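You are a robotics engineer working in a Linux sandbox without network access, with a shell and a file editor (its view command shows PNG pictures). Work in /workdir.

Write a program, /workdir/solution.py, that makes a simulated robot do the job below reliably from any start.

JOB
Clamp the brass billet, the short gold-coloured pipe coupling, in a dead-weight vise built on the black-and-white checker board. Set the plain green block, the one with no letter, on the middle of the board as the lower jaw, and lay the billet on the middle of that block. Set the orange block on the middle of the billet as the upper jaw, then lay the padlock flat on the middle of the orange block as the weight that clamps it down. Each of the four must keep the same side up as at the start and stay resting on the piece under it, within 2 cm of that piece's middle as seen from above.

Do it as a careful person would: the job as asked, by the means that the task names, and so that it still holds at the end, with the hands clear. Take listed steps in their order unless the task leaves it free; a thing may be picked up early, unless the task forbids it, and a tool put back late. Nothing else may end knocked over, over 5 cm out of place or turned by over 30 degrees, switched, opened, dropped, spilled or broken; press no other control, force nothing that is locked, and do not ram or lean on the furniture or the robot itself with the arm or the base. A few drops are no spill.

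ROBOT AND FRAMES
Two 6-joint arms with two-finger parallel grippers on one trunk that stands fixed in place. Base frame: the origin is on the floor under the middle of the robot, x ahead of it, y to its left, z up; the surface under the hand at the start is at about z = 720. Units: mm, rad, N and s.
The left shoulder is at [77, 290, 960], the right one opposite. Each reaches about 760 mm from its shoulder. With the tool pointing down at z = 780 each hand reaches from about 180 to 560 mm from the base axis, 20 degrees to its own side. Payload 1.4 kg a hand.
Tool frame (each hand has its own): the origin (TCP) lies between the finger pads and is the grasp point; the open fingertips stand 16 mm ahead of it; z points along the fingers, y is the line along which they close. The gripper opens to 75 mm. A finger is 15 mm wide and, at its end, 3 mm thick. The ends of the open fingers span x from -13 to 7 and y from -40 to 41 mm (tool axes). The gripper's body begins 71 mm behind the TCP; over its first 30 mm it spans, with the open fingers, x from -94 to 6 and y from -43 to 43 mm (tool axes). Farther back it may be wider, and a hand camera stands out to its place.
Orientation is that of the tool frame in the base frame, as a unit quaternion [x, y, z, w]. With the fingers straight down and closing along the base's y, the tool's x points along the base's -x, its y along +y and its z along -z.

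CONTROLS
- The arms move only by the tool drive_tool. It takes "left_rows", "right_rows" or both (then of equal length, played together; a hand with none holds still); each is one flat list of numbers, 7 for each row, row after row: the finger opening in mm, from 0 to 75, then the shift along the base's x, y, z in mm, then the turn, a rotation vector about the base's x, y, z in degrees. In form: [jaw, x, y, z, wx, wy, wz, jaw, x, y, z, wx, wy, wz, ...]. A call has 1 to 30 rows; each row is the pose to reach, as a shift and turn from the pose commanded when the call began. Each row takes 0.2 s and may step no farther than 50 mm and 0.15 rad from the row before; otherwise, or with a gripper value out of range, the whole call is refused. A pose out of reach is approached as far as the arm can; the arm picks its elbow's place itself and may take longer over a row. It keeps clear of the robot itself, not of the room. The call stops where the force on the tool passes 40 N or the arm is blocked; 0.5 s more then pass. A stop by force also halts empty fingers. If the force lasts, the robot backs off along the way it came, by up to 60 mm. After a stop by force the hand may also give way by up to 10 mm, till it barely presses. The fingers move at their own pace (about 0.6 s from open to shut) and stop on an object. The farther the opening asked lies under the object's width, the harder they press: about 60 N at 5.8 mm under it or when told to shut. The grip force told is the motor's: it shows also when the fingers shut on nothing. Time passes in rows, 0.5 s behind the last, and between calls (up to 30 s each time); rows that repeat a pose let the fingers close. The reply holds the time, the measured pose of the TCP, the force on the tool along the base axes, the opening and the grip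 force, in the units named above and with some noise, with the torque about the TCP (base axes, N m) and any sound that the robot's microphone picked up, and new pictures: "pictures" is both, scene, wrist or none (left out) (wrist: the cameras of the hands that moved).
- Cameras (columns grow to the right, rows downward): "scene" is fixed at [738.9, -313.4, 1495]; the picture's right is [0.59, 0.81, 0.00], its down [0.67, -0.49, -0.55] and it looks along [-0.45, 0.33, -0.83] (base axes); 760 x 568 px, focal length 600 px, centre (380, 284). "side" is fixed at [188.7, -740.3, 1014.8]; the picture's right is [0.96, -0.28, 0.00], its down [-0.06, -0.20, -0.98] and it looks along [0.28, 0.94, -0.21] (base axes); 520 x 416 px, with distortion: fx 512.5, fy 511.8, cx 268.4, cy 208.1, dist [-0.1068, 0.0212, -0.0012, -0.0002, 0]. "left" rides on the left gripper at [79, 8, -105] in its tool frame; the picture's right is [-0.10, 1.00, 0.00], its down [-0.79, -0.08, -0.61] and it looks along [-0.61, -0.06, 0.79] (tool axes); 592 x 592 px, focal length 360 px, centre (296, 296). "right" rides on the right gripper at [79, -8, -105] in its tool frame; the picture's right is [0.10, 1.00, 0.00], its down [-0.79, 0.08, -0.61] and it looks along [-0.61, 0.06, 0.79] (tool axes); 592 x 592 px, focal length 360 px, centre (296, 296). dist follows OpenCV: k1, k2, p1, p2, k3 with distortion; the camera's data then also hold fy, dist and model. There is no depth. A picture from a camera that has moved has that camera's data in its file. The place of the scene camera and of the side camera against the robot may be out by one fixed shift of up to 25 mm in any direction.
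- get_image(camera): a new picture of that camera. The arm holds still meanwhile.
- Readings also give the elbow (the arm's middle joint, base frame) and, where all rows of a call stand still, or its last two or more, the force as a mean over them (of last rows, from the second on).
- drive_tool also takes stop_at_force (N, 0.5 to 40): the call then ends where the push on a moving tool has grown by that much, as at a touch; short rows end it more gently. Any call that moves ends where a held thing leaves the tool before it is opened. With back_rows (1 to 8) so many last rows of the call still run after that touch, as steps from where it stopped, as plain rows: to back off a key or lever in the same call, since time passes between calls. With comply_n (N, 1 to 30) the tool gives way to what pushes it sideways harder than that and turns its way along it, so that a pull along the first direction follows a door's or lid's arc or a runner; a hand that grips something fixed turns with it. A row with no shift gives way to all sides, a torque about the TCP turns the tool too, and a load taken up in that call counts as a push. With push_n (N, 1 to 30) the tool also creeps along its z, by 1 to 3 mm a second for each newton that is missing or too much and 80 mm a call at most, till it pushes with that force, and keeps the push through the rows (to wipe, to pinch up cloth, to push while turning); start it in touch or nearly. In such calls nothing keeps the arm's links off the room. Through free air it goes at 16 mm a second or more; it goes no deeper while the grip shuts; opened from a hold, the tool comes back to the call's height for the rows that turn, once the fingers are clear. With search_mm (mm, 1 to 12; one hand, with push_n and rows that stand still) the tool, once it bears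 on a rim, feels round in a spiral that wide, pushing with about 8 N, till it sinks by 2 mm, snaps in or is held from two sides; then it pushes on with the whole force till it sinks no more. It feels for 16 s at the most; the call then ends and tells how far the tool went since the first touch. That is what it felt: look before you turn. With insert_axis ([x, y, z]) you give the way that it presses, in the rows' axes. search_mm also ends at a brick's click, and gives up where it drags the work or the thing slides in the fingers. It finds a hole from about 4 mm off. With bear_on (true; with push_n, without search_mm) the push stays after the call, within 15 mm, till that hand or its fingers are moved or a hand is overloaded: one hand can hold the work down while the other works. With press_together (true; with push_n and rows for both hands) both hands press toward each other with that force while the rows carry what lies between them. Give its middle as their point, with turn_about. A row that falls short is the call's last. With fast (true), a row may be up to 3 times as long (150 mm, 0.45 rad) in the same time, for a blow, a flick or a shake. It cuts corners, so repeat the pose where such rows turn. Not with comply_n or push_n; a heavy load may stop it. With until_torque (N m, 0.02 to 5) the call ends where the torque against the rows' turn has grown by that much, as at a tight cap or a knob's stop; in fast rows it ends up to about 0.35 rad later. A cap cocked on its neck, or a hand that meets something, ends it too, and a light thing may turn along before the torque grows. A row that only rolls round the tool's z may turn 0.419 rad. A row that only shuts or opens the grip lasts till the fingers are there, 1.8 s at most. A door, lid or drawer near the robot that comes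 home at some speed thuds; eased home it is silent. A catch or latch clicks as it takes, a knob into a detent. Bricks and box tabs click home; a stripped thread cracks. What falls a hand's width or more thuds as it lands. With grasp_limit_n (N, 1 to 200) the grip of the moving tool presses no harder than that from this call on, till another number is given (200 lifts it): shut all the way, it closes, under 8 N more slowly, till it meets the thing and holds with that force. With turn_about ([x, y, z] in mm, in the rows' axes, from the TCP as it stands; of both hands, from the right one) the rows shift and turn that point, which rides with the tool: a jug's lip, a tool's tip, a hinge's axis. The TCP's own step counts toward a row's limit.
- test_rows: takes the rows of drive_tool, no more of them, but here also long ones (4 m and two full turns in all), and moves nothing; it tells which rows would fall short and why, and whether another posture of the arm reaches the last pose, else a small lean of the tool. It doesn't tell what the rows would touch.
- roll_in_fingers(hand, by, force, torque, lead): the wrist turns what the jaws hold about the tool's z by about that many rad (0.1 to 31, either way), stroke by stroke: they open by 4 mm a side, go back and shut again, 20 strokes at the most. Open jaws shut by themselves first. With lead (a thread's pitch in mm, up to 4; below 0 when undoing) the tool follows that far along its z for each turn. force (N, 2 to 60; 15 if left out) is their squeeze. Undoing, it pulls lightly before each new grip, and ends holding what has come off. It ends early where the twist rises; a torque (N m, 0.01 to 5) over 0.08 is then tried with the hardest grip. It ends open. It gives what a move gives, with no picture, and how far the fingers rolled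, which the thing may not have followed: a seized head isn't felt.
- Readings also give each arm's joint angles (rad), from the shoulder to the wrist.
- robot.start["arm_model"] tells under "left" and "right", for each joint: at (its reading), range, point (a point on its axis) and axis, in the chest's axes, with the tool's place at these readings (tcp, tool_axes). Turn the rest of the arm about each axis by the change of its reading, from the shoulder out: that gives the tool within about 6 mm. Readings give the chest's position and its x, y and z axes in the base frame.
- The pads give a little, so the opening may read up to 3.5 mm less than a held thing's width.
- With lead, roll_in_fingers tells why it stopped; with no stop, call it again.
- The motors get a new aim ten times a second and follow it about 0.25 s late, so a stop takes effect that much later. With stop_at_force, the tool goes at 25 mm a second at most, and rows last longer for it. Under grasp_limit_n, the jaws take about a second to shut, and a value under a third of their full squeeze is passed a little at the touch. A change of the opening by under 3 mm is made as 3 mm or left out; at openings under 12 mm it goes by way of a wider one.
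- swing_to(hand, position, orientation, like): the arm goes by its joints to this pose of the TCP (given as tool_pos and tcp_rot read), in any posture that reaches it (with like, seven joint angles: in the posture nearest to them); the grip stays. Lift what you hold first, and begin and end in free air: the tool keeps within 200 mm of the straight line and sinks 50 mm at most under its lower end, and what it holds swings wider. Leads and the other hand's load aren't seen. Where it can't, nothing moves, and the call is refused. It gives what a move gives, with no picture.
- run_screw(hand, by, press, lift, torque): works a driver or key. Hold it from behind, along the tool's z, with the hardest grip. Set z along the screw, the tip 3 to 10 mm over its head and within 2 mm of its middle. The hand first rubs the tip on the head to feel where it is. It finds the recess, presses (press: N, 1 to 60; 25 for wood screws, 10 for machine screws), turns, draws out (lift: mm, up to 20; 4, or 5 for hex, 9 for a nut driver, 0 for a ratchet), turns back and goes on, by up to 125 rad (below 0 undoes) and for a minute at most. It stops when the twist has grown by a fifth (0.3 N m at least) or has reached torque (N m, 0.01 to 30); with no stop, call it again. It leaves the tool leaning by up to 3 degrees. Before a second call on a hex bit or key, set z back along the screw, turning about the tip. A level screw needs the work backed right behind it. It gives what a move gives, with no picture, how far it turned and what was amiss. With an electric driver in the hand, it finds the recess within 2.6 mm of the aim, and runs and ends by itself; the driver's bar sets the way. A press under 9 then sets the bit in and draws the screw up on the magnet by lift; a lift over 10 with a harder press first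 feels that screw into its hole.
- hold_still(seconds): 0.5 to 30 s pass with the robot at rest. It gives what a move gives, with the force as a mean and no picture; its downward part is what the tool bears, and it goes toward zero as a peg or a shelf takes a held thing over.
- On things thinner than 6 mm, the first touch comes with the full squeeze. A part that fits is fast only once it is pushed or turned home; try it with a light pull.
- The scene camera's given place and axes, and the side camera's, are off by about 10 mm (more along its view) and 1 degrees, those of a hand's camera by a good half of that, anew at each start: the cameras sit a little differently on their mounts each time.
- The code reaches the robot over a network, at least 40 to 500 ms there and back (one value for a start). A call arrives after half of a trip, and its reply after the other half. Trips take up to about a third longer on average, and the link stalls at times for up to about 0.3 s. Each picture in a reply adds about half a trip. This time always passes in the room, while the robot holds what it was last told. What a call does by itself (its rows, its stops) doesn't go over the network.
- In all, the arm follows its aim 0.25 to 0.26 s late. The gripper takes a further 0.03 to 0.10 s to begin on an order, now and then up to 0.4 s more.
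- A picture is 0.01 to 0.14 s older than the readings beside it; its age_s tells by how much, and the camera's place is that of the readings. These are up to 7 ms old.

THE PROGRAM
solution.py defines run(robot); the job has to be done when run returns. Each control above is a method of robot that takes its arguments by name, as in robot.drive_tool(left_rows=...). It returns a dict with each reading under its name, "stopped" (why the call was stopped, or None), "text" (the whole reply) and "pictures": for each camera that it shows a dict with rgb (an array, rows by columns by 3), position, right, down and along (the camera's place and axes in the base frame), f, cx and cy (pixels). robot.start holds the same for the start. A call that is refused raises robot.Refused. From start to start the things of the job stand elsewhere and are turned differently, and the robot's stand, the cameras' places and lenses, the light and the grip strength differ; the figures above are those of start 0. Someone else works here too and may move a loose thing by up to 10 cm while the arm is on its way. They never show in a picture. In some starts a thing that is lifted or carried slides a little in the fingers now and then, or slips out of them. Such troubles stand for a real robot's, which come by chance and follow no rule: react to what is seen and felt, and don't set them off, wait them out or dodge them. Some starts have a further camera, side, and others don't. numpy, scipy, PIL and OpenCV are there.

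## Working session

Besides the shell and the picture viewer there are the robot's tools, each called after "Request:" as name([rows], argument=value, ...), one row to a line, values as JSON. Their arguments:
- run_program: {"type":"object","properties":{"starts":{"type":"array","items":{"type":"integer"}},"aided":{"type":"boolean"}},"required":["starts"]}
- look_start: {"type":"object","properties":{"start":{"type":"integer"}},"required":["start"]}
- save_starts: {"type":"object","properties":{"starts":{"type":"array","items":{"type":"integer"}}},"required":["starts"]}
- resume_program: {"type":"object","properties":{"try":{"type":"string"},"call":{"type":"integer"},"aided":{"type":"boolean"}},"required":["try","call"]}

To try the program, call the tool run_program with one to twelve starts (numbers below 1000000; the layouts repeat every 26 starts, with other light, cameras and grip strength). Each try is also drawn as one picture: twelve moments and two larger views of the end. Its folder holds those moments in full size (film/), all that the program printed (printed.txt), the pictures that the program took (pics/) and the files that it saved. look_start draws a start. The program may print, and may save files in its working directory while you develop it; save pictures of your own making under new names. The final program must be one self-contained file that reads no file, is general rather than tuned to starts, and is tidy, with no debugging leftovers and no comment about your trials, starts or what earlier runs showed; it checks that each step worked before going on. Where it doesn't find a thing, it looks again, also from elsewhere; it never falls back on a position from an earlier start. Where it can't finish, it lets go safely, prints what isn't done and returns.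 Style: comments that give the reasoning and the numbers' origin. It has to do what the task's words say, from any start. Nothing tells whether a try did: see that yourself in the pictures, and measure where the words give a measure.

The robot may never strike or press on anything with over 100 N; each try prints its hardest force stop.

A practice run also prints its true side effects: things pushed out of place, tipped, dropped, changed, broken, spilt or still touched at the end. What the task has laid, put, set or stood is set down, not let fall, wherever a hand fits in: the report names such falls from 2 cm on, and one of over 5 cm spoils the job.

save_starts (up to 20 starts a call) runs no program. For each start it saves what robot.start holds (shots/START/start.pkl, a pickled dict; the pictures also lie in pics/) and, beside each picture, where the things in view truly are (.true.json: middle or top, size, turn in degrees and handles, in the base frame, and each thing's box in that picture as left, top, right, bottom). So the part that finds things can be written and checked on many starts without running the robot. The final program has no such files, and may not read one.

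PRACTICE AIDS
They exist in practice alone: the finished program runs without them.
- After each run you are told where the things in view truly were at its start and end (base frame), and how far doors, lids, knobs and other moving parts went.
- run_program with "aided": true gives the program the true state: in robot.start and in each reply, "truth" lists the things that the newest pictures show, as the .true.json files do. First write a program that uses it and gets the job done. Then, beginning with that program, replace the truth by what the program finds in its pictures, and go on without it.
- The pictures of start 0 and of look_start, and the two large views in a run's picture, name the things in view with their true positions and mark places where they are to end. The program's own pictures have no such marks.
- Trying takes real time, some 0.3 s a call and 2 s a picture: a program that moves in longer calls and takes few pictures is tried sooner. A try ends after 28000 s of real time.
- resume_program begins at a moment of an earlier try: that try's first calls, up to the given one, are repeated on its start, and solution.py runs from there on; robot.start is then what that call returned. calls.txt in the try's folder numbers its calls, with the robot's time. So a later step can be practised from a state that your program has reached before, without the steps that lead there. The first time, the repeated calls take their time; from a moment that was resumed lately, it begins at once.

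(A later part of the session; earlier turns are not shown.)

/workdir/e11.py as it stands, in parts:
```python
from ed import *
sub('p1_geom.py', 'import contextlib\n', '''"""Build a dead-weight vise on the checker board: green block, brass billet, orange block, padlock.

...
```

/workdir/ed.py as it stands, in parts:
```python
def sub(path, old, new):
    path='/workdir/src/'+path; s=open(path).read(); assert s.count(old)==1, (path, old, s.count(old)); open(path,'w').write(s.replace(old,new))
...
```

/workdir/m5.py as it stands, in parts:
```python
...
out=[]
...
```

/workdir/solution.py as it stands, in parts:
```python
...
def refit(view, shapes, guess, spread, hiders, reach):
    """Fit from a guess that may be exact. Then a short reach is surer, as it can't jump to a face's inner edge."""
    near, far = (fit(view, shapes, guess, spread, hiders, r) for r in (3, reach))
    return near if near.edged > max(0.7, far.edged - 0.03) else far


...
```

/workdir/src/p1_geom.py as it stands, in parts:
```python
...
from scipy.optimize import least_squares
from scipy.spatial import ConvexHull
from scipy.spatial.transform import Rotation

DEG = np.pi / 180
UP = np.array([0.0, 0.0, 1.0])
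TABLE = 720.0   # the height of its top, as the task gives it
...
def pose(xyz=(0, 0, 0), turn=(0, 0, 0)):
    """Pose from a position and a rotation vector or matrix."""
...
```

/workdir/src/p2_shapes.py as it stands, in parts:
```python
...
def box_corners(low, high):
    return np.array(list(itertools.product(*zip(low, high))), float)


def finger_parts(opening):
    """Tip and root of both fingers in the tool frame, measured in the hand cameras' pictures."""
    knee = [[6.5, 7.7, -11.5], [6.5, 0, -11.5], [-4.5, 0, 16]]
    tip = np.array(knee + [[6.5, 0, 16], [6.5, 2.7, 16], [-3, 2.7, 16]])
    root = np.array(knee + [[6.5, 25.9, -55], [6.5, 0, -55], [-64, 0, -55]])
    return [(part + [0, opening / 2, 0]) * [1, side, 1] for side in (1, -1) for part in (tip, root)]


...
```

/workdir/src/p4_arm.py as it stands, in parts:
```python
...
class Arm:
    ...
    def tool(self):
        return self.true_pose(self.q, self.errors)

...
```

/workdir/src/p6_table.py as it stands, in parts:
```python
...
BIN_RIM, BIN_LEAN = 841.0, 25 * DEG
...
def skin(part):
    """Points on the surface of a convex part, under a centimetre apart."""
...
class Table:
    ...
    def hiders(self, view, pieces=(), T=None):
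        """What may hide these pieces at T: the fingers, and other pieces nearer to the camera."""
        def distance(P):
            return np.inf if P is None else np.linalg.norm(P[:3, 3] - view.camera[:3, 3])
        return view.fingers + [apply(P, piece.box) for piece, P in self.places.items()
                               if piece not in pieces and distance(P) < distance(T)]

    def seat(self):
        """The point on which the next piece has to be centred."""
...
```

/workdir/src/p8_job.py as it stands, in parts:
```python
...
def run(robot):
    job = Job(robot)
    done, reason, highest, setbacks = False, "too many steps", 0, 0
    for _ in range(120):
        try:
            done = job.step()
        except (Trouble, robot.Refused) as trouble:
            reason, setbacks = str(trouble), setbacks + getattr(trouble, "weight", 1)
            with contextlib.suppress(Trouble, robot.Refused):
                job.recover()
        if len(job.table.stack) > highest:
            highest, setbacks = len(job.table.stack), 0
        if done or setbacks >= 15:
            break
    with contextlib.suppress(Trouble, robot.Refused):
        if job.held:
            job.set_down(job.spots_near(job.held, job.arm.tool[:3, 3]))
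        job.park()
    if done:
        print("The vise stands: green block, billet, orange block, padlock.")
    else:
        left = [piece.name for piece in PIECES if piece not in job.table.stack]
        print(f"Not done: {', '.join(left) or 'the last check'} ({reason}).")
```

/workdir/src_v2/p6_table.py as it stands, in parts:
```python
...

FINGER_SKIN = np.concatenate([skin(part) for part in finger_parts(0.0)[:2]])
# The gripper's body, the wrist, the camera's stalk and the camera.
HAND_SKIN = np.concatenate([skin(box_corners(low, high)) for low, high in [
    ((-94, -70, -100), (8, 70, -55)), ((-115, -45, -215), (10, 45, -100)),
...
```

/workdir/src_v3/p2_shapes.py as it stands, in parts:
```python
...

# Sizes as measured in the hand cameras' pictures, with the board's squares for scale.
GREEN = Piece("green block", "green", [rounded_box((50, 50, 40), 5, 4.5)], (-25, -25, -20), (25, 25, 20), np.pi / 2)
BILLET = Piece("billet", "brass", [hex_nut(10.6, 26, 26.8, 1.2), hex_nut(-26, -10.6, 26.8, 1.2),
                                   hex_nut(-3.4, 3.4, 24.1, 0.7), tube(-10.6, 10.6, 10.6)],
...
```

Request:
run_program(starts=[100,101,102,103,104,105,106,107,108,109,110,111])

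```text
start 100: the program ran to its end; ended at 376 s after 156 calls; force stops 0; side effects: none; picture: runs/020_start100/film.png
truly, at the start (base frame, mm): toy block middle [458.0, 117.0, 740.0], turned -160.0 degrees; checker board middle [617.0, -99.0, 725.0], turned 9.0 degrees; brass coupling middle [524.0, 33.0, 734.0], turned -90.0 degrees; toy block middle [589.0, 121.0, 735.0], turned 91.0 degrees; padlock middle [480.0, -196.0, 727.0], turned -90.0 degrees
truly, at the end (base frame, mm): toy block middle [614.0, -97.0, 750.0], turned -164.0 degrees; checker board middle [617.0, -99.0, 725.0], turned 9.0 degrees; brass coupling middle [614.0, -98.0, 783.0], turned -74.0 degrees; toy block middle [613.0, -96.0, 812.0], turned 106.0 degrees; padlock middle [625.0, -91.0, 835.0], turned -74.0 degrees
The vise stands: green block, billet, orange block, padlock.

start 101: the program ran to its end; ended at 280 s after 128 calls; force stops 0; side effects: none; picture: runs/020_start101/film.png
truly, at the start (base frame, mm): toy block middle [369.0, 49.0, 740.0], turned -89.0 degrees; checker board middle [529.0, -84.0, 725.0], turned 121.0 degrees; brass coupling middle [350.0, -131.0, 734.0], turned -90.0 degrees; toy block middle [453.0, 70.0, 735.0], turned 106.0 degrees; padlock middle [379.0, -197.0, 727.0], turned -90.0 degrees
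truly, at the end (base frame, mm): toy block middle [524.0, -88.0, 750.0], turned -62.0 degrees; checker board middle [529.0, -84.0, 725.0], turned 121.0 degrees; brass coupling middle [525.0, -88.0, 783.0], turned -62.0 degrees; toy block middle [525.0, -88.0, 812.0], turned 118.0 degrees; padlock middle [533.0, -85.0, 835.0], turned -62.0 degrees
The vise stands: green block, billet, orange block, padlock.

start 102: the program ran to its end; ended at 296 s after 136 calls; force stops 0; side effects: none; picture: runs/020_start102/film.png
truly, at the start (base frame, mm): toy block middle [350.0, 162.0, 740.0], turned -177.0 degrees; checker board middle [501.0, -31.0, 725.0], turned 11.0 degrees; brass coupling middle [390.0, 88.0, 734.0], turned -90.0 degrees; toy block middle [467.0, 155.0, 735.0], turned 75.0 degrees; padlock middle [360.0, 6.0, 727.0], turned -90.0 degrees
truly, at the end (base frame, mm): toy block middle [498.0, -32.0, 750.0], turned 119.0 degrees; checker board middle [501.0, -31.0, 725.0], turned 11.0 degrees; brass coupling middle [498.0, -32.0, 783.0], turned -121.0 degrees; toy block middle [498.0, -34.0, 812.0], turned 59.0 degrees; padlock middle [505.0, -30.0, 835.0], turned -61.0 degrees
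The vise stands: green block, billet, orange block, padlock.

start 103: the program ran to its end; ended at 289 s after 133 calls; force stops 0; side effects: none; picture: runs/020_start103/film.png
truly, at the start (base frame, mm): toy block middle [410.0, 50.0, 740.0], turned -43.0 degrees; checker board middle [578.0, -46.0, 725.0], turned 157.0 degrees; brass coupling middle [423.0, -79.0, 734.0], turned -90.0 degrees; toy block middle [537.0, 115.0, 735.0], turned 155.0 degrees; padlock middle [480.0, -310.0, 727.0], turned -90.0 degrees
truly, at the end (base frame, mm): toy block middle [577.0, -49.0, 750.0], turned -58.0 degrees; checker board middle [578.0, -46.0, 725.0], turned 157.0 degrees; brass coupling middle [577.0, -47.0, 783.0], turned -58.0 degrees; toy block middle [576.0, -49.0, 812.0], turned 152.0 degrees; padlock middle [586.0, -42.0, 835.0], turned -58.0 degrees
The vise stands: green block, billet, orange block, padlock.

start 104: the program ran to its end; ended at 320 s after 140 calls; force stops 0; side effects: none; picture: runs/020_start104/film.png
truly, at the start (base frame, mm): toy block middle [413.0, 91.0, 740.0], turned 37.0 degrees; checker board middle [597.0, -53.0, 725.0], turned -63.0 degrees; brass coupling middle [393.0, 12.0, 734.0], turned -90.0 degrees; toy block middle [540.0, 121.0, 735.0], turned 69.0 degrees; padlock middle [404.0, -221.0, 727.0], turned -90.0 degrees
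truly, at the end (base frame, mm): toy block middle [599.0, -51.0, 750.0], turned 29.0 degrees; checker board middle [597.0, -53.0, 725.0], turned -63.0 degrees; brass coupling middle [599.0, -52.0, 783.0], turned -61.0 degrees; toy block middle [600.0, -52.0, 812.0], turned 59.0 degrees; padlock middle [608.0, -50.0, 835.0], turned -61.0 degrees
The vise stands: green block, billet, orange block, padlock.

start 105: the program ran to its end; ended at 328 s after 129 calls; force stops 0; side effects: none; picture: runs/020_start105/film.png
truly, at the start (base frame, mm): toy block middle [446.0, 127.0, 740.0], turned -117.0 degrees; checker board middle [559.0, -42.0, 725.0], turned 168.0 degrees; brass coupling middle [387.0, 21.0, 734.0], turned -90.0 degrees; toy block middle [608.0, 121.0, 735.0], turned 117.0 degrees; padlock middle [413.0, -82.0, 727.0], turned -90.0 degrees
truly, at the end (base frame, mm): toy block middle [559.0, -45.0, 750.0], turned -151.0 degrees; checker board middle [559.0, -42.0, 725.0], turned 168.0 degrees; brass coupling middle [562.0, -44.0, 783.0], turned -60.0 degrees; toy block middle [562.0, -45.0, 812.0], turned 59.0 degrees; padlock middle [571.0, -41.0, 835.0], turned -60.0 degrees
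The vise stands: green block, billet, orange block, padlock.

start 106: the program ran to its end; ended at 312 s after 141 calls; force stops 0; side effects: none; picture: runs/020_start106/film.png
truly, at the start (base frame, mm): toy block middle [391.0, 126.0, 740.0], turned -149.0 degrees; checker board middle [525.0, -75.0, 725.0], turned -144.0 degrees; brass coupling middle [355.0, -51.0, 734.0], turned -90.0 degrees; toy block middle [528.0, 147.0, 735.0], turned 137.0 degrees; padlock middle [361.0, -251.0, 727.0], turned -90.0 degrees
truly, at the end (base frame, mm): toy block middle [526.0, -80.0, 750.0], turned -151.0 degrees; checker board middle [525.0, -75.0, 725.0], turned -144.0 degrees; brass coupling middle [525.0, -79.0, 783.0], turned -59.0 degrees; toy block middle [524.0, -78.0, 812.0], turned 45.0 degrees; padlock middle [533.0, -73.0, 835.0], turned -60.0 degrees
The vise stands: green block, billet, orange block, padlock.

start 107: the program ran to its end; ended at 307 s after 140 calls; force stops 0; side effects: none; picture: runs/020_start107/film.png
truly, at the start (base frame, mm): toy block middle [398.0, 74.0, 740.0], turned 56.0 degrees; checker board middle [575.0, -128.0, 725.0], turned 76.0 degrees; brass coupling middle [499.0, -8.0, 734.0], turned -90.0 degrees; toy block middle [548.0, 83.0, 735.0], turned -110.0 degrees; padlock middle [456.0, -210.0, 727.0], turned -90.0 degrees
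truly, at the end (base frame, mm): toy block middle [569.0, -129.0, 750.0], turned 29.0 degrees; checker board middle [575.0, -128.0, 725.0], turned 76.0 degrees; brass coupling middle [568.0, -129.0, 783.0], turned -75.0 degrees; toy block middle [568.0, -129.0, 812.0], turned -166.0 degrees; padlock middle [577.0, -127.0, 835.0], turned -76.0 degrees
The vise stands: green block, billet, orange block, padlock.

start 108: the program ran to its end; ended at 322 s after 141 calls; force stops 0; side effects: none; picture: runs/020_start108/film.png
truly, at the start (base frame, mm): toy block middle [395.0, 107.0, 740.0], turned 65.0 degrees; checker board middle [560.0, -9.0, 725.0], turned 142.0 degrees; brass coupling middle [383.0, -72.0, 734.0], turned -90.0 degrees; toy block middle [521.0, 164.0, 735.0], turned 4.0 degrees; padlock middle [407.0, -182.0, 727.0], turned -90.0 degrees
truly, at the end (base frame, mm): toy block middle [558.0, -14.0, 750.0], turned 31.0 degrees; checker board middle [560.0, -9.0, 725.0], turned 142.0 degrees; brass coupling middle [556.0, -15.0, 783.0], turned -59.0 degrees; toy block middle [556.0, -16.0, 812.0], turned -29.0 degrees; padlock middle [565.0, -10.0, 835.0], turned -59.0 degrees
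The vise stands: green block, billet, orange block, padlock.

start 109: the program ran to its end; ended at 342 s after 148 calls; force stops 0; side effects: none; picture: runs/020_start109/film.png
truly, at the start (base frame, mm): toy block middle [381.0, 110.0, 740.0], turned -90.0 degrees; checker board middle [500.0, -116.0, 725.0], turned 13.0 degrees; brass coupling middle [335.0, -21.0, 734.0], turned -90.0 degrees; toy block middle [511.0, 120.0, 735.0], turned -90.0 degrees; padlock middle [442.0, -215.0, 727.0], turned -90.0 degrees
truly, at the end (base frame, mm): toy block middle [500.0, -114.0, 750.0], turned -165.0 degrees; checker board middle [500.0, -116.0, 725.0], turned 13.0 degrees; brass coupling middle [500.0, -115.0, 783.0], turned -74.0 degrees; toy block middle [500.0, -114.0, 812.0], turned -135.0 degrees; padlock middle [510.0, -111.0, 835.0], turned -75.0 degrees
The vise stands: green block, billet, orange block, padlock.

start 110: the program ran to its end; ended at 295 s after 136 calls; force stops 0; side effects: none; picture: runs/020_start110/film.png
truly, at the start (base frame, mm): toy block middle [369.0, 164.0, 740.0], turned 128.0 degrees; checker board middle [546.0, -7.0, 725.0], turned 81.0 degrees; brass coupling middle [436.0, 11.0, 734.0], turned -90.0 degrees; toy block middle [523.0, 170.0, 735.0], turned -28.0 degrees; padlock middle [406.0, -75.0, 727.0], turned -90.0 degrees
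truly, at the end (base frame, mm): toy block middle [542.0, -7.0, 750.0], turned 120.0 degrees; checker board middle [546.0, -7.0, 725.0], turned 81.0 degrees; brass coupling middle [540.0, -3.0, 783.0], turned -61.0 degrees; toy block middle [541.0, -2.0, 812.0], turned -30.0 degrees; padlock middle [548.0, 2.0, 835.0], turned -60.0 degrees
The vise stands: green block, billet, orange block, padlock.

start 111: the program ran to its end; ended at 292 s after 133 calls; force stops 0; side effects: none; picture: runs/020_start111/film.png
truly, at the start (base frame, mm): toy block middle [393.0, 123.0, 740.0], turned -28.0 degrees; checker board middle [580.0, 5.0, 725.0], turned -148.0 degrees; brass coupling middle [435.0, -10.0, 734.0], turned -90.0 degrees; toy block middle [557.0, 161.0, 735.0], turned -28.0 degrees; padlock middle [393.0, -199.0, 727.0], turned -90.0 degrees
truly, at the end (base frame, mm): toy block middle [582.0, 1.0, 750.0], turned -31.0 degrees; checker board middle [580.0, 5.0, 725.0], turned -148.0 degrees; brass coupling middle [579.0, 2.0, 783.0], turned -120.0 degrees; toy block middle [578.0, 2.0, 812.0], turned -30.0 degrees; padlock middle [591.0, 7.0, 835.0], turned -61.0 degrees
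The vise stands: green block, billet, orange block, padlock.
```

View /workdir/runs/020_start100/film.png

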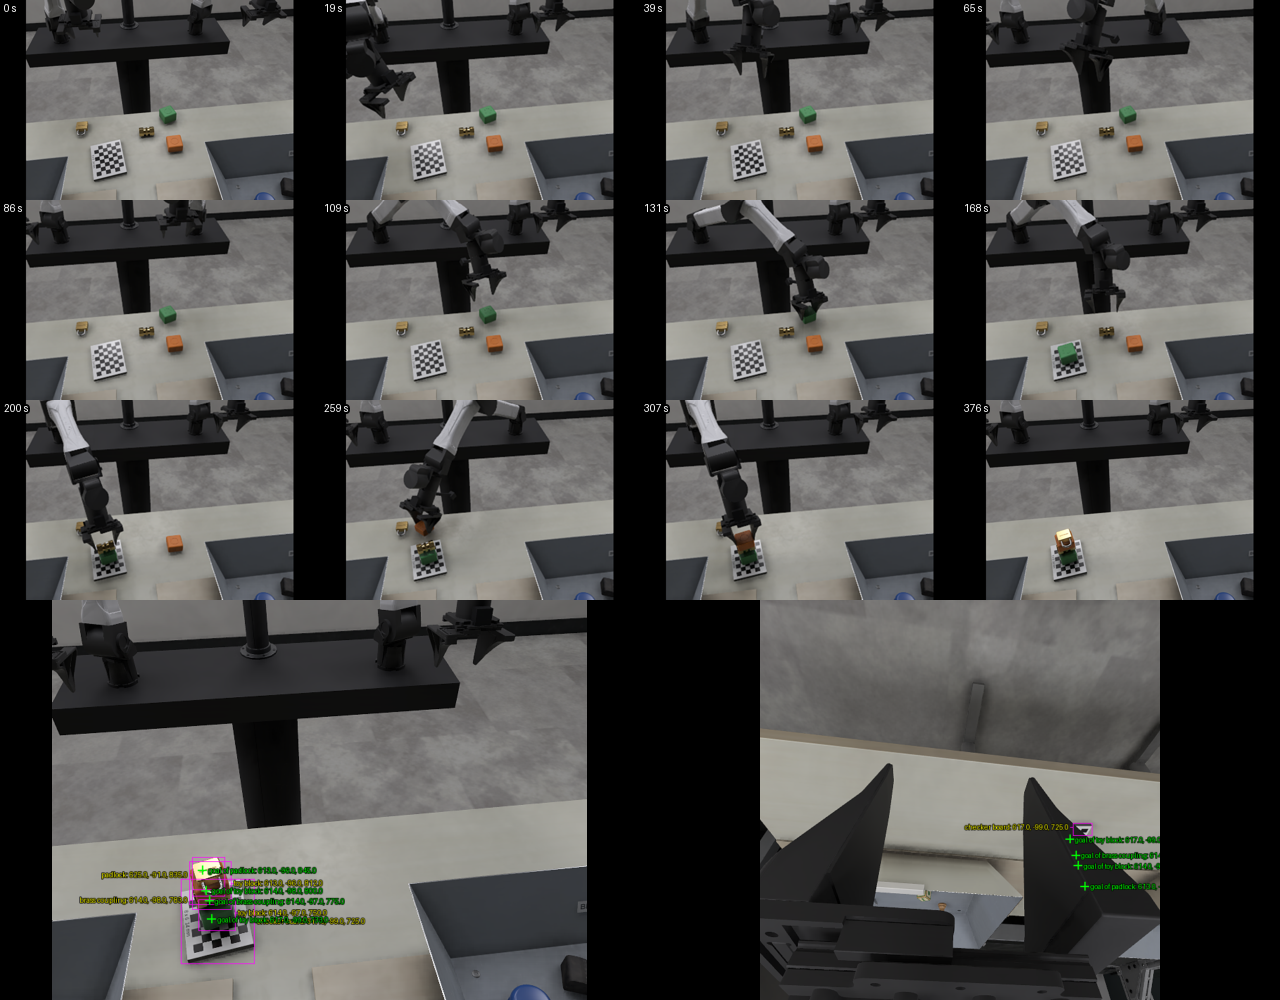

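View /workdir/runs/020_start111/film.png

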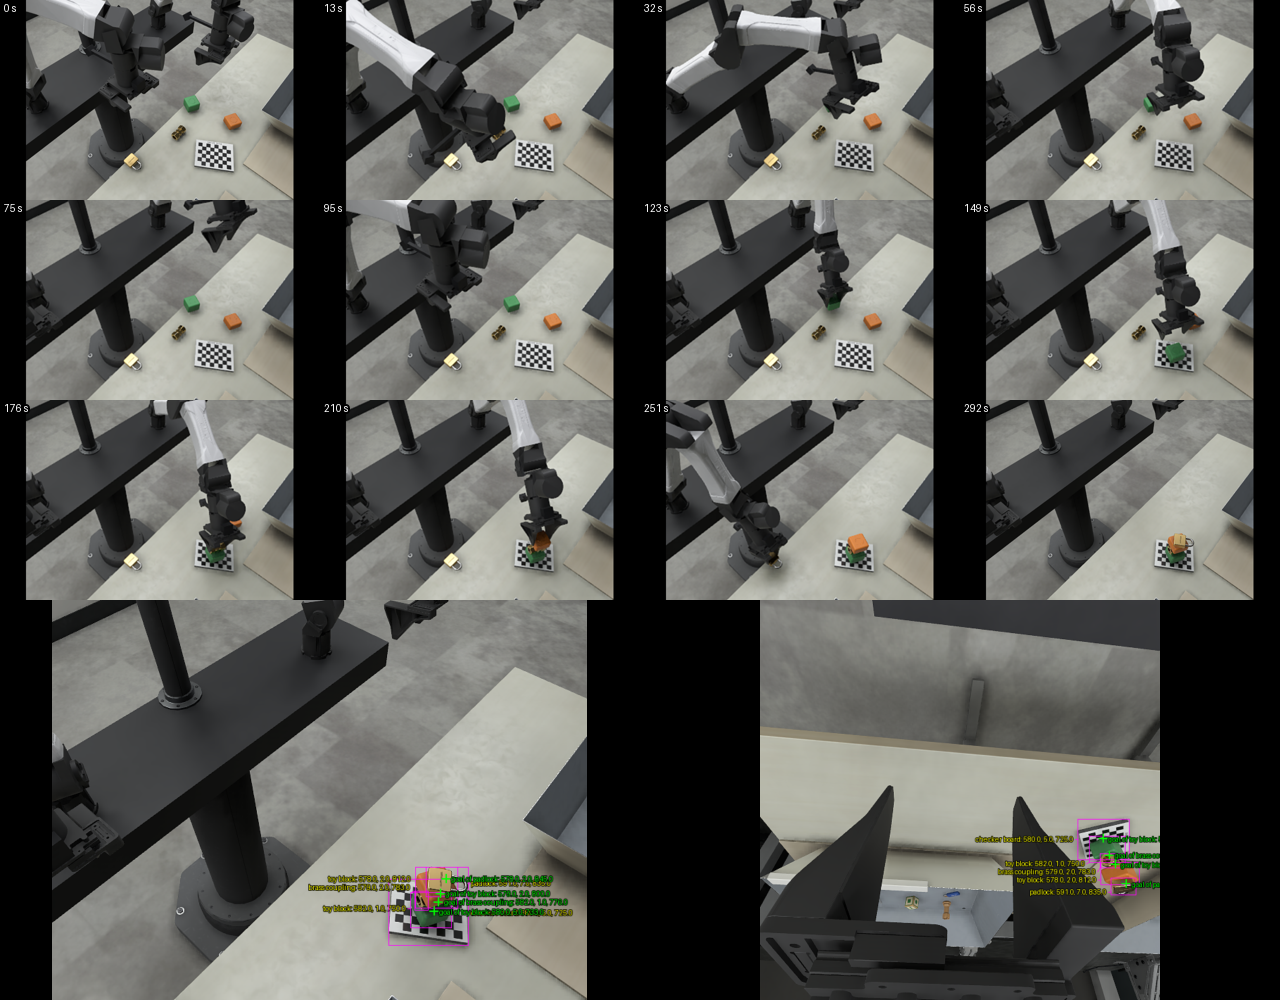

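```bash
cd /workdir && ls runs/020_start100 && head -c 1500 runs/020_start100/calls.txt && cat rel.py && awk 'length>120' solution.py | wc -l
```

```text
calls.txt
film
film.png
pics
printed.txt
solution.py
1 3.8 s drive_tool
2 6.9 s drive_tool
3 7.2 s get_image
4 12.7 s drive_tool
5 13.7 s drive_tool
6 17.5 s drive_tool
7 18.6 s drive_tool
8 22.8 s drive_tool
9 23.8 s drive_tool
10 27.6 s drive_tool
11 28.7 s drive_tool
12 32.9 s drive_tool
13 34.1 s drive_tool
14 37.8 s drive_tool
15 38.9 s drive_tool
16 45.2 s drive_tool
17 50.7 s drive_tool
18 51.8 s drive_tool
19 54.2 s drive_tool
20 55.3 s drive_tool
21 59.1 s drive_tool
22 60.1 s drive_tool
23 63.8 s drive_tool
24 64.8 s drive_tool
25 68.6 s drive_tool
26 69.7 s drive_tool
27 73.5 s drive_tool
28 74.6 s drive_tool
29 80.5 s drive_tool
30 81.5 s drive_tool
31 85.8 s drive_tool
32 86.8 s drive_tool
33 91.8 s drive_tool
34 96.2 s drive_tool
35 97.2 s drive_tool
36 101.5 s drive_tool
37 102.5 s drive_tool
38 109.0 s drive_tool
39 110.9 s drive_tool
40 111.9 s drive_tool
41 114.8 s drive_tool
42 115.9 s drive_tool
43 119.7 s drive_tool
44 120.7 s drive_tool
45 123.1 s drive_tool
46 124.1 s drive_tool
47 126.5 s drive_tool
48 127.5 s drive_tool
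49 130.9 s drive_tool
50 132.7 s drive_tool
51 133.8 s drive_tool
52 140.3 s drive_tool
53 141.3 s drive_tool
54 144.0 s drive_tool
55 145.1 s drive_tool
56 147.4 s drive_tool
57 148.5 s drive_tool
58 150.8 s drive_tool
59 151.8 s drive_tool
60 154.6 s drive_tool
61 156.3 s drive_tool
62 158.4 s drive_tool
63 161.4 s drive_tool
64 162.5 s drive_tool
65 167.6 s drive_tool
66 169.4 s drive_tool
67 170.4 s drive_tool
68 173.1 s drive_tool
69 174.1 s drive_tool
70 176.9 s drive_tool
71 177.9import re,sys,glob
# the last offsets before and after every release
for f in sorted(sum((glob.glob(f'runs/{p}*/out.txt') for p in sys.argv[1:]),[])):
    L=open(f).read().split('\n'); print(f)
    for i,l in enumerate(L):
        if 'RELEASE' in l:
            b=[x for x in L[:i] if 'offset' in x][-2:]; a=[x for x in L[i:] if 'offset' in x][:1]
            h=[x for x in L[:i] if 'held' in x][-1].split()[1]
            print('  ',f'{h:8}',' -> '.join(re.sub(r' +',' ',re.sub(r'board \w+|offset|yaw.*','',x)) for x in b+a))
12
```

```bash
cd /workdir && cp -r src src_v4 && cp solution.py solution_v4_final.py && cat ed.py && cat build.sh && python3 -c "import scipy; print(scipy.__version__); from scipy.spatial import QhullError; print(QhullError.__mro__)" && awk 'length>120 {print FILENAME": "FNR": "length": "$0}' src/p*.py && cat src/dev.py | head -80
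```

```text
def sub(path, old, new):
    path='/workdir/src/'+path; s=open(path).read(); assert s.count(old)==1, (path, old, s.count(old)); open(path,'w').write(s.replace(old,new))
def between(path, a, b, new):
    path='/workdir/src/'+path; s=open(path).read(); i=s.index(a); j=s.index(b,i) if b else len(s); open(path,'w').write(s[:i]+new+s[j:])
#!/bin/sh
cd /workdir
if [ "$1" = final ]; then cat src/p*.py > solution.py; else cat src/p*.py src/rec.py src/dev.py $1 > solution.py; fi
python3 -m py_compile solution.py
1.16.1
(<class 'scipy.spatial._qhull.QhullError'>, <class 'RuntimeError'>, <class 'Exception'>, <class 'BaseException'>, <class 'object'>)
src/p2_shapes.py: 61: 121: # Sizes as measured in the hand cameras' pictures, with the board's squares for scale; weights, in N, by the arm's droop.
src/p4_arm.py: 101: 122:         self.reading = pose(reply[self.side + "_tool_pos"], Rotation.from_quat(reply[self.side + "_tcp_rot"]).as_matrix())
src/p6_table.py: 3: 126: # The bins behind the board, triangulated in the hand cameras' pictures: their rims' height, and how far their walls lean out.
src/p6_table.py: 29: 123: FINGER_SKIN = np.concatenate([skin(part) for part in finger_parts(0.0)[:2] + [box_corners((-92, 0, -65), (6.5, 20, -53))]])
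src/p6_table.py: 71: 128:                 normals = np.array([UP] + [np.r_[way * np.cos(a), np.sin(a)] for way in ways for a in (-BIN_LEAN, 0, 45 * DEG)])
src/p6_table.py: 132: 133:         spots = [np.r_[a + (b - a) * share, TABLE] for a, b in itertools.combinations(self.spots, 2) for share in (0, 0.35, 0.65, 1)]
src/p6_table.py: 192: 124:             single = whole if len(pile) == 1 else refit(view, [piece.shape], T, [3, 3, 0.05, 0.1 * DEG, 0.1 * DEG, 4 * DEG],
src/p7_plan.py: 15: 126:     """How the fingers take a piece: squarely, from about this heading, tipped by tilt, and short of its middle by so much."""
src/p8_job.py: 85: 121:         """Get a clear look at the piece: where it was last, else all over the table. skip leaves out the first poses."""
src/p8_job.py: 165: 125:             if max(abs(ahead), abs(beside), abs(along)) < 3 and abs(arm.tool[2, 3] - goal[2, 3]) < 0.6 + 0.06 * piece.height:
src/p8_job.py: 260: 123:         """Move the piece to a free spot near this point, from which it can go on to onward. Tells whether a hand could."""
src/p8_job.py: 288: 127:         moves = [(piece, (base + 2 * seat[:2]) / 3, seat)] + [item for item in others if np.linalg.norm(item[1] - place) < 120]

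import time as _time, traceback as _tb
_run = run
_state = {}
def _name(p): return p.name.split()[0]
def _fmt(T): return '['+' '.join(f'{x:.1f}' for x in np.r_[T[:3,3], yaw_of(T)/DEG, np.arcsin(T[:2,2])/DEG])+']'
def _wrap(cls, name, after=None, before=None):
    f = getattr(cls, name)
    def g(self, *a, **k):
        if before: before(self, *a, **k)
        r = f(self, *a, **k)
        if after: after(self, r, *a, **k)
        return r
    setattr(cls, name, g)
def _t():
    L = _state['rec'].log
    return f"[{len(L)-1} {L[-1][2].get('t', 0):.0f}s]"
def _after_look(job, view):
    rep = _state['rec'].log[-1][2]; tr = true_things(rep); tb = job.table
    _state['looks'].append(dict(call=len(_state['rec'].log)-1, side=job.arm.side, tool=job.arm.tool, mount=job.arm.mount, opening=job.arm.opening,
        held=job.held and job.held.name, in_hand=job.in_hand, places={p.name: T for p, T in tb.places.items()}, stack=len(tb.stack), board=tb.board, seen=[getattr(p,'name',p) for p in tb.seen]))
    s = f"{_t()} look {job.arm.side} tool {job.arm.tool[:3,3].round(1)} open {job.arm.opening} seen {[_name(p) for p in PIECES if p in tb.seen]} lost {[_name(p) for p in PIECES if p not in tb.places]} stack {len(tb.stack)}"
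    if job.held: s += f"\n      held {_name(job.held)} in hand {job.in_hand[:3,3].round(1)} pose {_fmt(tb.places[job.held])} fit {(lambda h: (h[0], max(h), len(h)))(_state.pop('hfit',[0]))} TRUE {[tr.get(_name(job.held),{}).get(k) for k in ('centre','tilt')]}"
    if len(tb.stack) < 4 and tb.board is not None:
        p = PIECES[len(tb.stack)]
        if p in tb.places and np.linalg.norm(np.array(tb.offset(p))*[12,1]) < 60:
            s += f"\n      offset {(tb.places[p][:3,3]-UP*p.height/2-tb.seat()).round(1)} share {tb.offset(p)[0]:.2f} lean {lean_of(tb.places[p])/DEG:.1f} board {'board' in tb.seen}"
            below = 'board' if p is GREEN else _name(PIECES[len(tb.stack)-1])
            if _name(p) in tr and below in tr:
                a, b = tr[_name(p)], tr[below]
                s += f" true {np.array(a['centre']) - b['centre']} yaw {a['yaw']} {a.get('z_range', '')}"
    note(s)
_fit = fit
def fit(view, shapes, guess, spread, hiders=(), reach=16, axes=None):
    r = _fit(view, shapes, guess, spread, hiders, reach, np.eye(3) if axes is None else axes)
    if axes is not None: _state.setdefault('hfit',[]).append(round(float(r.edged), 2))
    return r
_wrap(Job, 'look', _after_look)
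_wrap(Job, 'take', None, lambda j, arm, g, o: note(_t(), 'TAKE', g.piece.name, arm.side, 'heading', round(wrap(g.heading)/DEG), 'tilt', round(g.tilt/DEG), 'short', g.short, 'open', o, _fmt(j.table.places[g.piece])))
_wrap(Job, 'put', None, lambda j: note(_t(), 'PUT', j.held.name))
_wrap(Job, 'set_down', None, lambda j, spots: note(_t(), 'SET DOWN', j.held.name, spots[:1]))
_wrap(Job, 'recover', None, lambda j: note(_t(), 'RECOVER'))
_wrap(Job, 'locate', None, lambda j, p, skip=0: note(_t(), 'LOCATE', p.name, skip or ''))
_wrap(Job, 'release', None, lambda j, o, h: note(_t(), 'RELEASE'))
_wrap(Job, 'calibrate', lambda j, r: note(_t(), 'calibrated', _fmt(j.table.board), [(a.errors/DEG).round(1) for a in j.arms]))
_wrap(Job, '__init__', lambda j, r, robot: _state.__setitem__('job', j))
_wrap(Arm, 'follow', lambda a, r, path, pace=28.0: note(f"   {_t()} follow {a.side} n{len(path)} pace {pace} to {path[-1][:3,3].round(1)} miss {(difference(a.tool, path[-1])*[1,1,1,57.3,57.3,57.3]).round(1)} lead {a.lead.round(1)} F {_state['rec'].log[-1][2][a.side+'_wrist_force']}"))
_ti = Trouble.__init__
def _tinit(self, *a): note(_t(), 'TROUBLE', *a, '|', _state['rec'].log[-1][2].get('stopped')); _ti(self, *a)
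Trouble.__init__ = _tinit
def run(robot):
    _state['rec'] = rec = Recorder(robot); _state['looks'] = []; t0 = _time.process_time()
    try: _run(rec)
    except Exception: note(_tb.format_exc()); print('EXC')
    finally:
        note('cpu', _time.process_time() - t0); rec.save(); _pickle.dump(_state['looks'], open('looks.pkl', 'wb'))
```

```bash
cd /workdir && cat > e15.py <<'EOF'
from ed import sub
sub('p1_geom.py', 'from scipy.spatial import ConvexHull\n', 'from scipy.spatial import ConvexHull, QhullError\n')
sub('p2_shapes.py', "# Sizes as measured in the hand cameras' pictures, with the board's squares for scale; weights, in N, by the arm's droop.\n",
    "# Sizes as measured in the hand cameras' pictures, with the board's squares for scale.\n# Weights, in N, as they follow from the arm's droop.\n")
sub('p4_arm.py', '''        self.reading = pose(reply[self.side + "_tool_pos"], Rotation.from_quat(reply[self.side + "_tcp_rot"]).as_matrix())
''', '''        turn = Rotation.from_quat(reply[self.side + "_tcp_rot"]).as_matrix()
        self.reading = pose(reply[self.side + "_tool_pos"], turn)
''')
sub('p6_table.py', "# The bins behind the board, triangulated in the hand cameras' pictures: their rims' height, and how far their walls lean out.\n",
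    "# The bins behind the board, triangulated in the hand cameras' pictures: their rims' height and their walls' lean.\n")
sub('p6_table.py', '''FINGER_SKIN = np.concatenate([skin(part) for part in finger_parts(0.0)[:2] + [box_corners((-92, 0, -65), (6.5, 20, -53))]])
''', '''FINGER_SKIN = np.concatenate([skin(part) for part in finger_parts(0.0)[:2]]
                             + [skin(box_corners((-92, 0, -65), (6.5, 20, -53)))])
''')
sub('p6_table.py', '''                normals = np.array([UP] + [np.r_[way * np.cos(a), np.sin(a)] for way in ways for a in (-BIN_LEAN, 0, 45 * DEG)])
''', '''                normals = np.array([UP] + [np.r_[way * np.cos(a), np.sin(a)]
                                           for way in ways for a in (-BIN_LEAN, 0, 45 * DEG)])
''')
sub('p6_table.py', '''        spots = [np.r_[a + (b - a) * share, TABLE] for a, b in itertools.combinations(self.spots, 2) for share in (0, 0.35, 0.65, 1)]
''', '''        spots = [np.r_[a + (b - a) * share, TABLE]
                 for a, b in itertools.combinations(self.spots, 2) for share in (0, 0.35, 0.65, 1)]
''')
sub('p6_table.py', '''            single = whole if len(pile) == 1 else refit(view, [piece.shape], T, [3, 3, 0.05, 0.1 * DEG, 0.1 * DEG, 4 * DEG],
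                                                        self.hiders(view, [piece], T), 10)
''', '''            single = whole if len(pile) == 1 else refit(
                view, [piece.shape], T, [3, 3, 0.05, 0.1 * DEG, 0.1 * DEG, 4 * DEG], self.hiders(view, [piece], T), 10)
''')
sub('p7_plan.py', '"""How the fingers take a piece: squarely, from about this heading, tipped by tilt, and short of its middle by so much."""',
    '"""How the fingers take a piece: squarely, from about this heading, tipped by tilt, so far short of its middle."""')
sub('p8_job.py', '"""Get a clear look at the piece: where it was last, else all over the table. skip leaves out the first poses."""',
    '"""Get a clear look at the piece: where it was last, else all over the table, less the first skip poses."""')
sub('p8_job.py', '''            if max(abs(ahead), abs(beside), abs(along)) < 3 and abs(arm.tool[2, 3] - goal[2, 3]) < 0.6 + 0.06 * piece.height:
''', '''            at_height = abs(arm.tool[2, 3] - goal[2, 3]) < 0.6 + 0.06 * piece.height
            if at_height and max(abs(ahead), abs(beside), abs(along)) < 3:
''')
sub('p8_job.py', '"""Move the piece to a free spot near this point, from which it can go on to onward. Tells whether a hand could."""',
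    '"""Move the piece to a free spot near toward, from which it can go on to onward. Tells whether that worked."""')
sub('p8_job.py', '''        moves = [(piece, (base + 2 * seat[:2]) / 3, seat)] + [item for item in others if np.linalg.norm(item[1] - place) < 120]
''', '''        moves = [(piece, (base + 2 * seat[:2]) / 3, seat)]
        moves += [(other, at) for other, at in others if np.linalg.norm(at - place) < 120]
''')
sub('p8_job.py', '''    done, reason, highest, setbacks = False, "too many steps", 0, 0
''', '''    # A picture that shows nothing useful may also leave a fit or a hull without a solution.
    mishaps = (Trouble, robot.Refused, ValueError, QhullError, cv2.error)
    done, reason, highest, setbacks = False, "too many steps", 0, 0
''')
sub('p8_job.py', '''        except (Trouble, robot.Refused) as trouble:
            reason, setbacks = str(trouble), setbacks + getattr(trouble, "weight", 1)
            with contextlib.suppress(Trouble, robot.Refused):
''', '''        except mishaps as mishap:
            reason, setbacks = str(mishap), setbacks + getattr(mishap, "weight", 1)
            print(f"Setback: {reason}.")
            with contextlib.suppress(*mishaps):
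''')
sub('p8_job.py', '''    with contextlib.suppress(Trouble, robot.Refused):
        if job.held:''', '''    with contextlib.suppress(*mishaps):
        if job.held:''')
EOF
python3 e15.py && ./build.sh final && awk 'length>120 {print FNR": "length": "$0}' solution.py; diff solution_v4_final.py solution.py; python3 -m pyflakes solution.py 2>&1 | head; grep -n -i -E "truth|aided|open\(|pickle|debug|start [0-9]" solution.py
```

```text
21c21
< from scipy.spatial import ConvexHull
---
> from scipy.spatial import ConvexHull, QhullError
148c148,149
< # Sizes as measured in the hand cameras' pictures, with the board's squares for scale; weights, in N, by the arm's droop.
---
> # Sizes as measured in the hand cameras' pictures, with the board's squares for scale.
> # Weights, in N, as they follow from the arm's droop.
437c438,439
<         self.reading = pose(reply[self.side + "_tool_pos"], Rotation.from_quat(reply[self.side + "_tcp_rot"]).as_matrix())
---
>         turn = Rotation.from_quat(reply[self.side + "_tcp_rot"]).as_matrix()
>         self.reading = pose(reply[self.side + "_tool_pos"], turn)
659c661
< # The bins behind the board, triangulated in the hand cameras' pictures: their rims' height, and how far their walls lean out.
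---
> # The bins behind the board, triangulated in the hand cameras' pictures: their rims' height and their walls' lean.
685c687,688
< FINGER_SKIN = np.concatenate([skin(part) for part in finger_parts(0.0)[:2] + [box_corners((-92, 0, -65), (6.5, 20, -53))]])
---
> FINGER_SKIN = np.concatenate([skin(part) for part in finger_parts(0.0)[:2]]
>                              + [skin(box_corners((-92, 0, -65), (6.5, 20, -53)))])
727c730,731
<                 normals = np.array([UP] + [np.r_[way * np.cos(a), np.sin(a)] for way in ways for a in (-BIN_LEAN, 0, 45 * DEG)])
---
>                 normals = np.array([UP] + [np.r_[way * np.cos(a), np.sin(a)]
>                                            for way in ways for a in (-BIN_LEAN, 0, 45 * DEG)])
788c792,793
<         spots = [np.r_[a + (b - a) * share, TABLE] for a, b in itertools.combinations(self.spots, 2) for share in (0, 0.35, 0.65, 1)]
---
>         spots = [np.r_[a + (b - a) * share, TABLE]
>                  for a, b in itertools.combinations(self.spots, 2) for share in (0, 0.35, 0.65, 1)]
848,849c853,854
<             single = whole if len(pile) == 1 else refit(view, [piece.shape], T, [3, 3, 0.05, 0.1 * DEG, 0.1 * DEG, 4 * DEG],
<                                                         self.hiders(view, [piece], T), 10)
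---
>             single = whole if len(pile) == 1 else refit(
>                 view, [piece.shape], T, [3, 3, 0.05, 0.1 * DEG, 0.1 * DEG, 4 * DEG], self.hiders(view, [piece], T), 10)
924c929
<     """How the fingers take a piece: squarely, from about this heading, tipped by tilt, and short of its middle by so much."""
---
>     """How the fingers take a piece: squarely, from about this heading, tipped by tilt, so far short of its middle."""
1111c1116
<         """Get a clear look at the piece: where it was last, else all over the table. skip leaves out the first poses."""
---
>         """Get a clear look at the piece: where it was last, else all over the table, less the first skip poses."""
1191c1196,1197
<             if max(abs(ahead), abs(beside), abs(along)) < 3 and abs(arm.tool[2, 3] - goal[2, 3]) < 0.6 + 0.06 * piece.height:
---
>             at_height = abs(arm.tool[2, 3] - goal[2, 3]) < 0.6 + 0.06 * piece.height
>             if at_height and max(abs(ahead), abs(beside), abs(along)) < 3:
1286c1292
<         """Move the piece to a free spot near this point, from which it can go on to onward. Tells whether a hand could."""
---
>         """Move the piece to a free spot near toward, from which it can go on to onward. Tells whether that worked."""
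1314c1320,1321
<         moves = [(piece, (base + 2 * seat[:2]) / 3, seat)] + [item for item in others if np.linalg.norm(item[1] - place) < 120]
---
>         moves = [(piece, (base + 2 * seat[:2]) / 3, seat)]
>         moves += [(other, at) for other, at in others if np.linalg.norm(at - place) < 120]
1380a1388,1389
>     # A picture that shows nothing useful may also leave a fit or a hull without a solution.
>     mishaps = (Trouble, robot.Refused, ValueError, QhullError, cv2.error)
1385,1387c1394,1397
<         except (Trouble, robot.Refused) as trouble:
<             reason, setbacks = str(trouble), setbacks + getattr(trouble, "weight", 1)
<             with contextlib.suppress(Trouble, robot.Refused):
---
>         except mishaps as mishap:
>             reason, setbacks = str(mishap), setbacks + getattr(mishap, "weight", 1)
>             print(f"Setback: {reason}.")
>             with contextlib.suppress(*mishaps):
1393c1403
<     with contextlib.suppress(Trouble, robot.Refused):
---
>     with contextlib.suppress(*mishaps):
python3.13: No module named pyflakes
```

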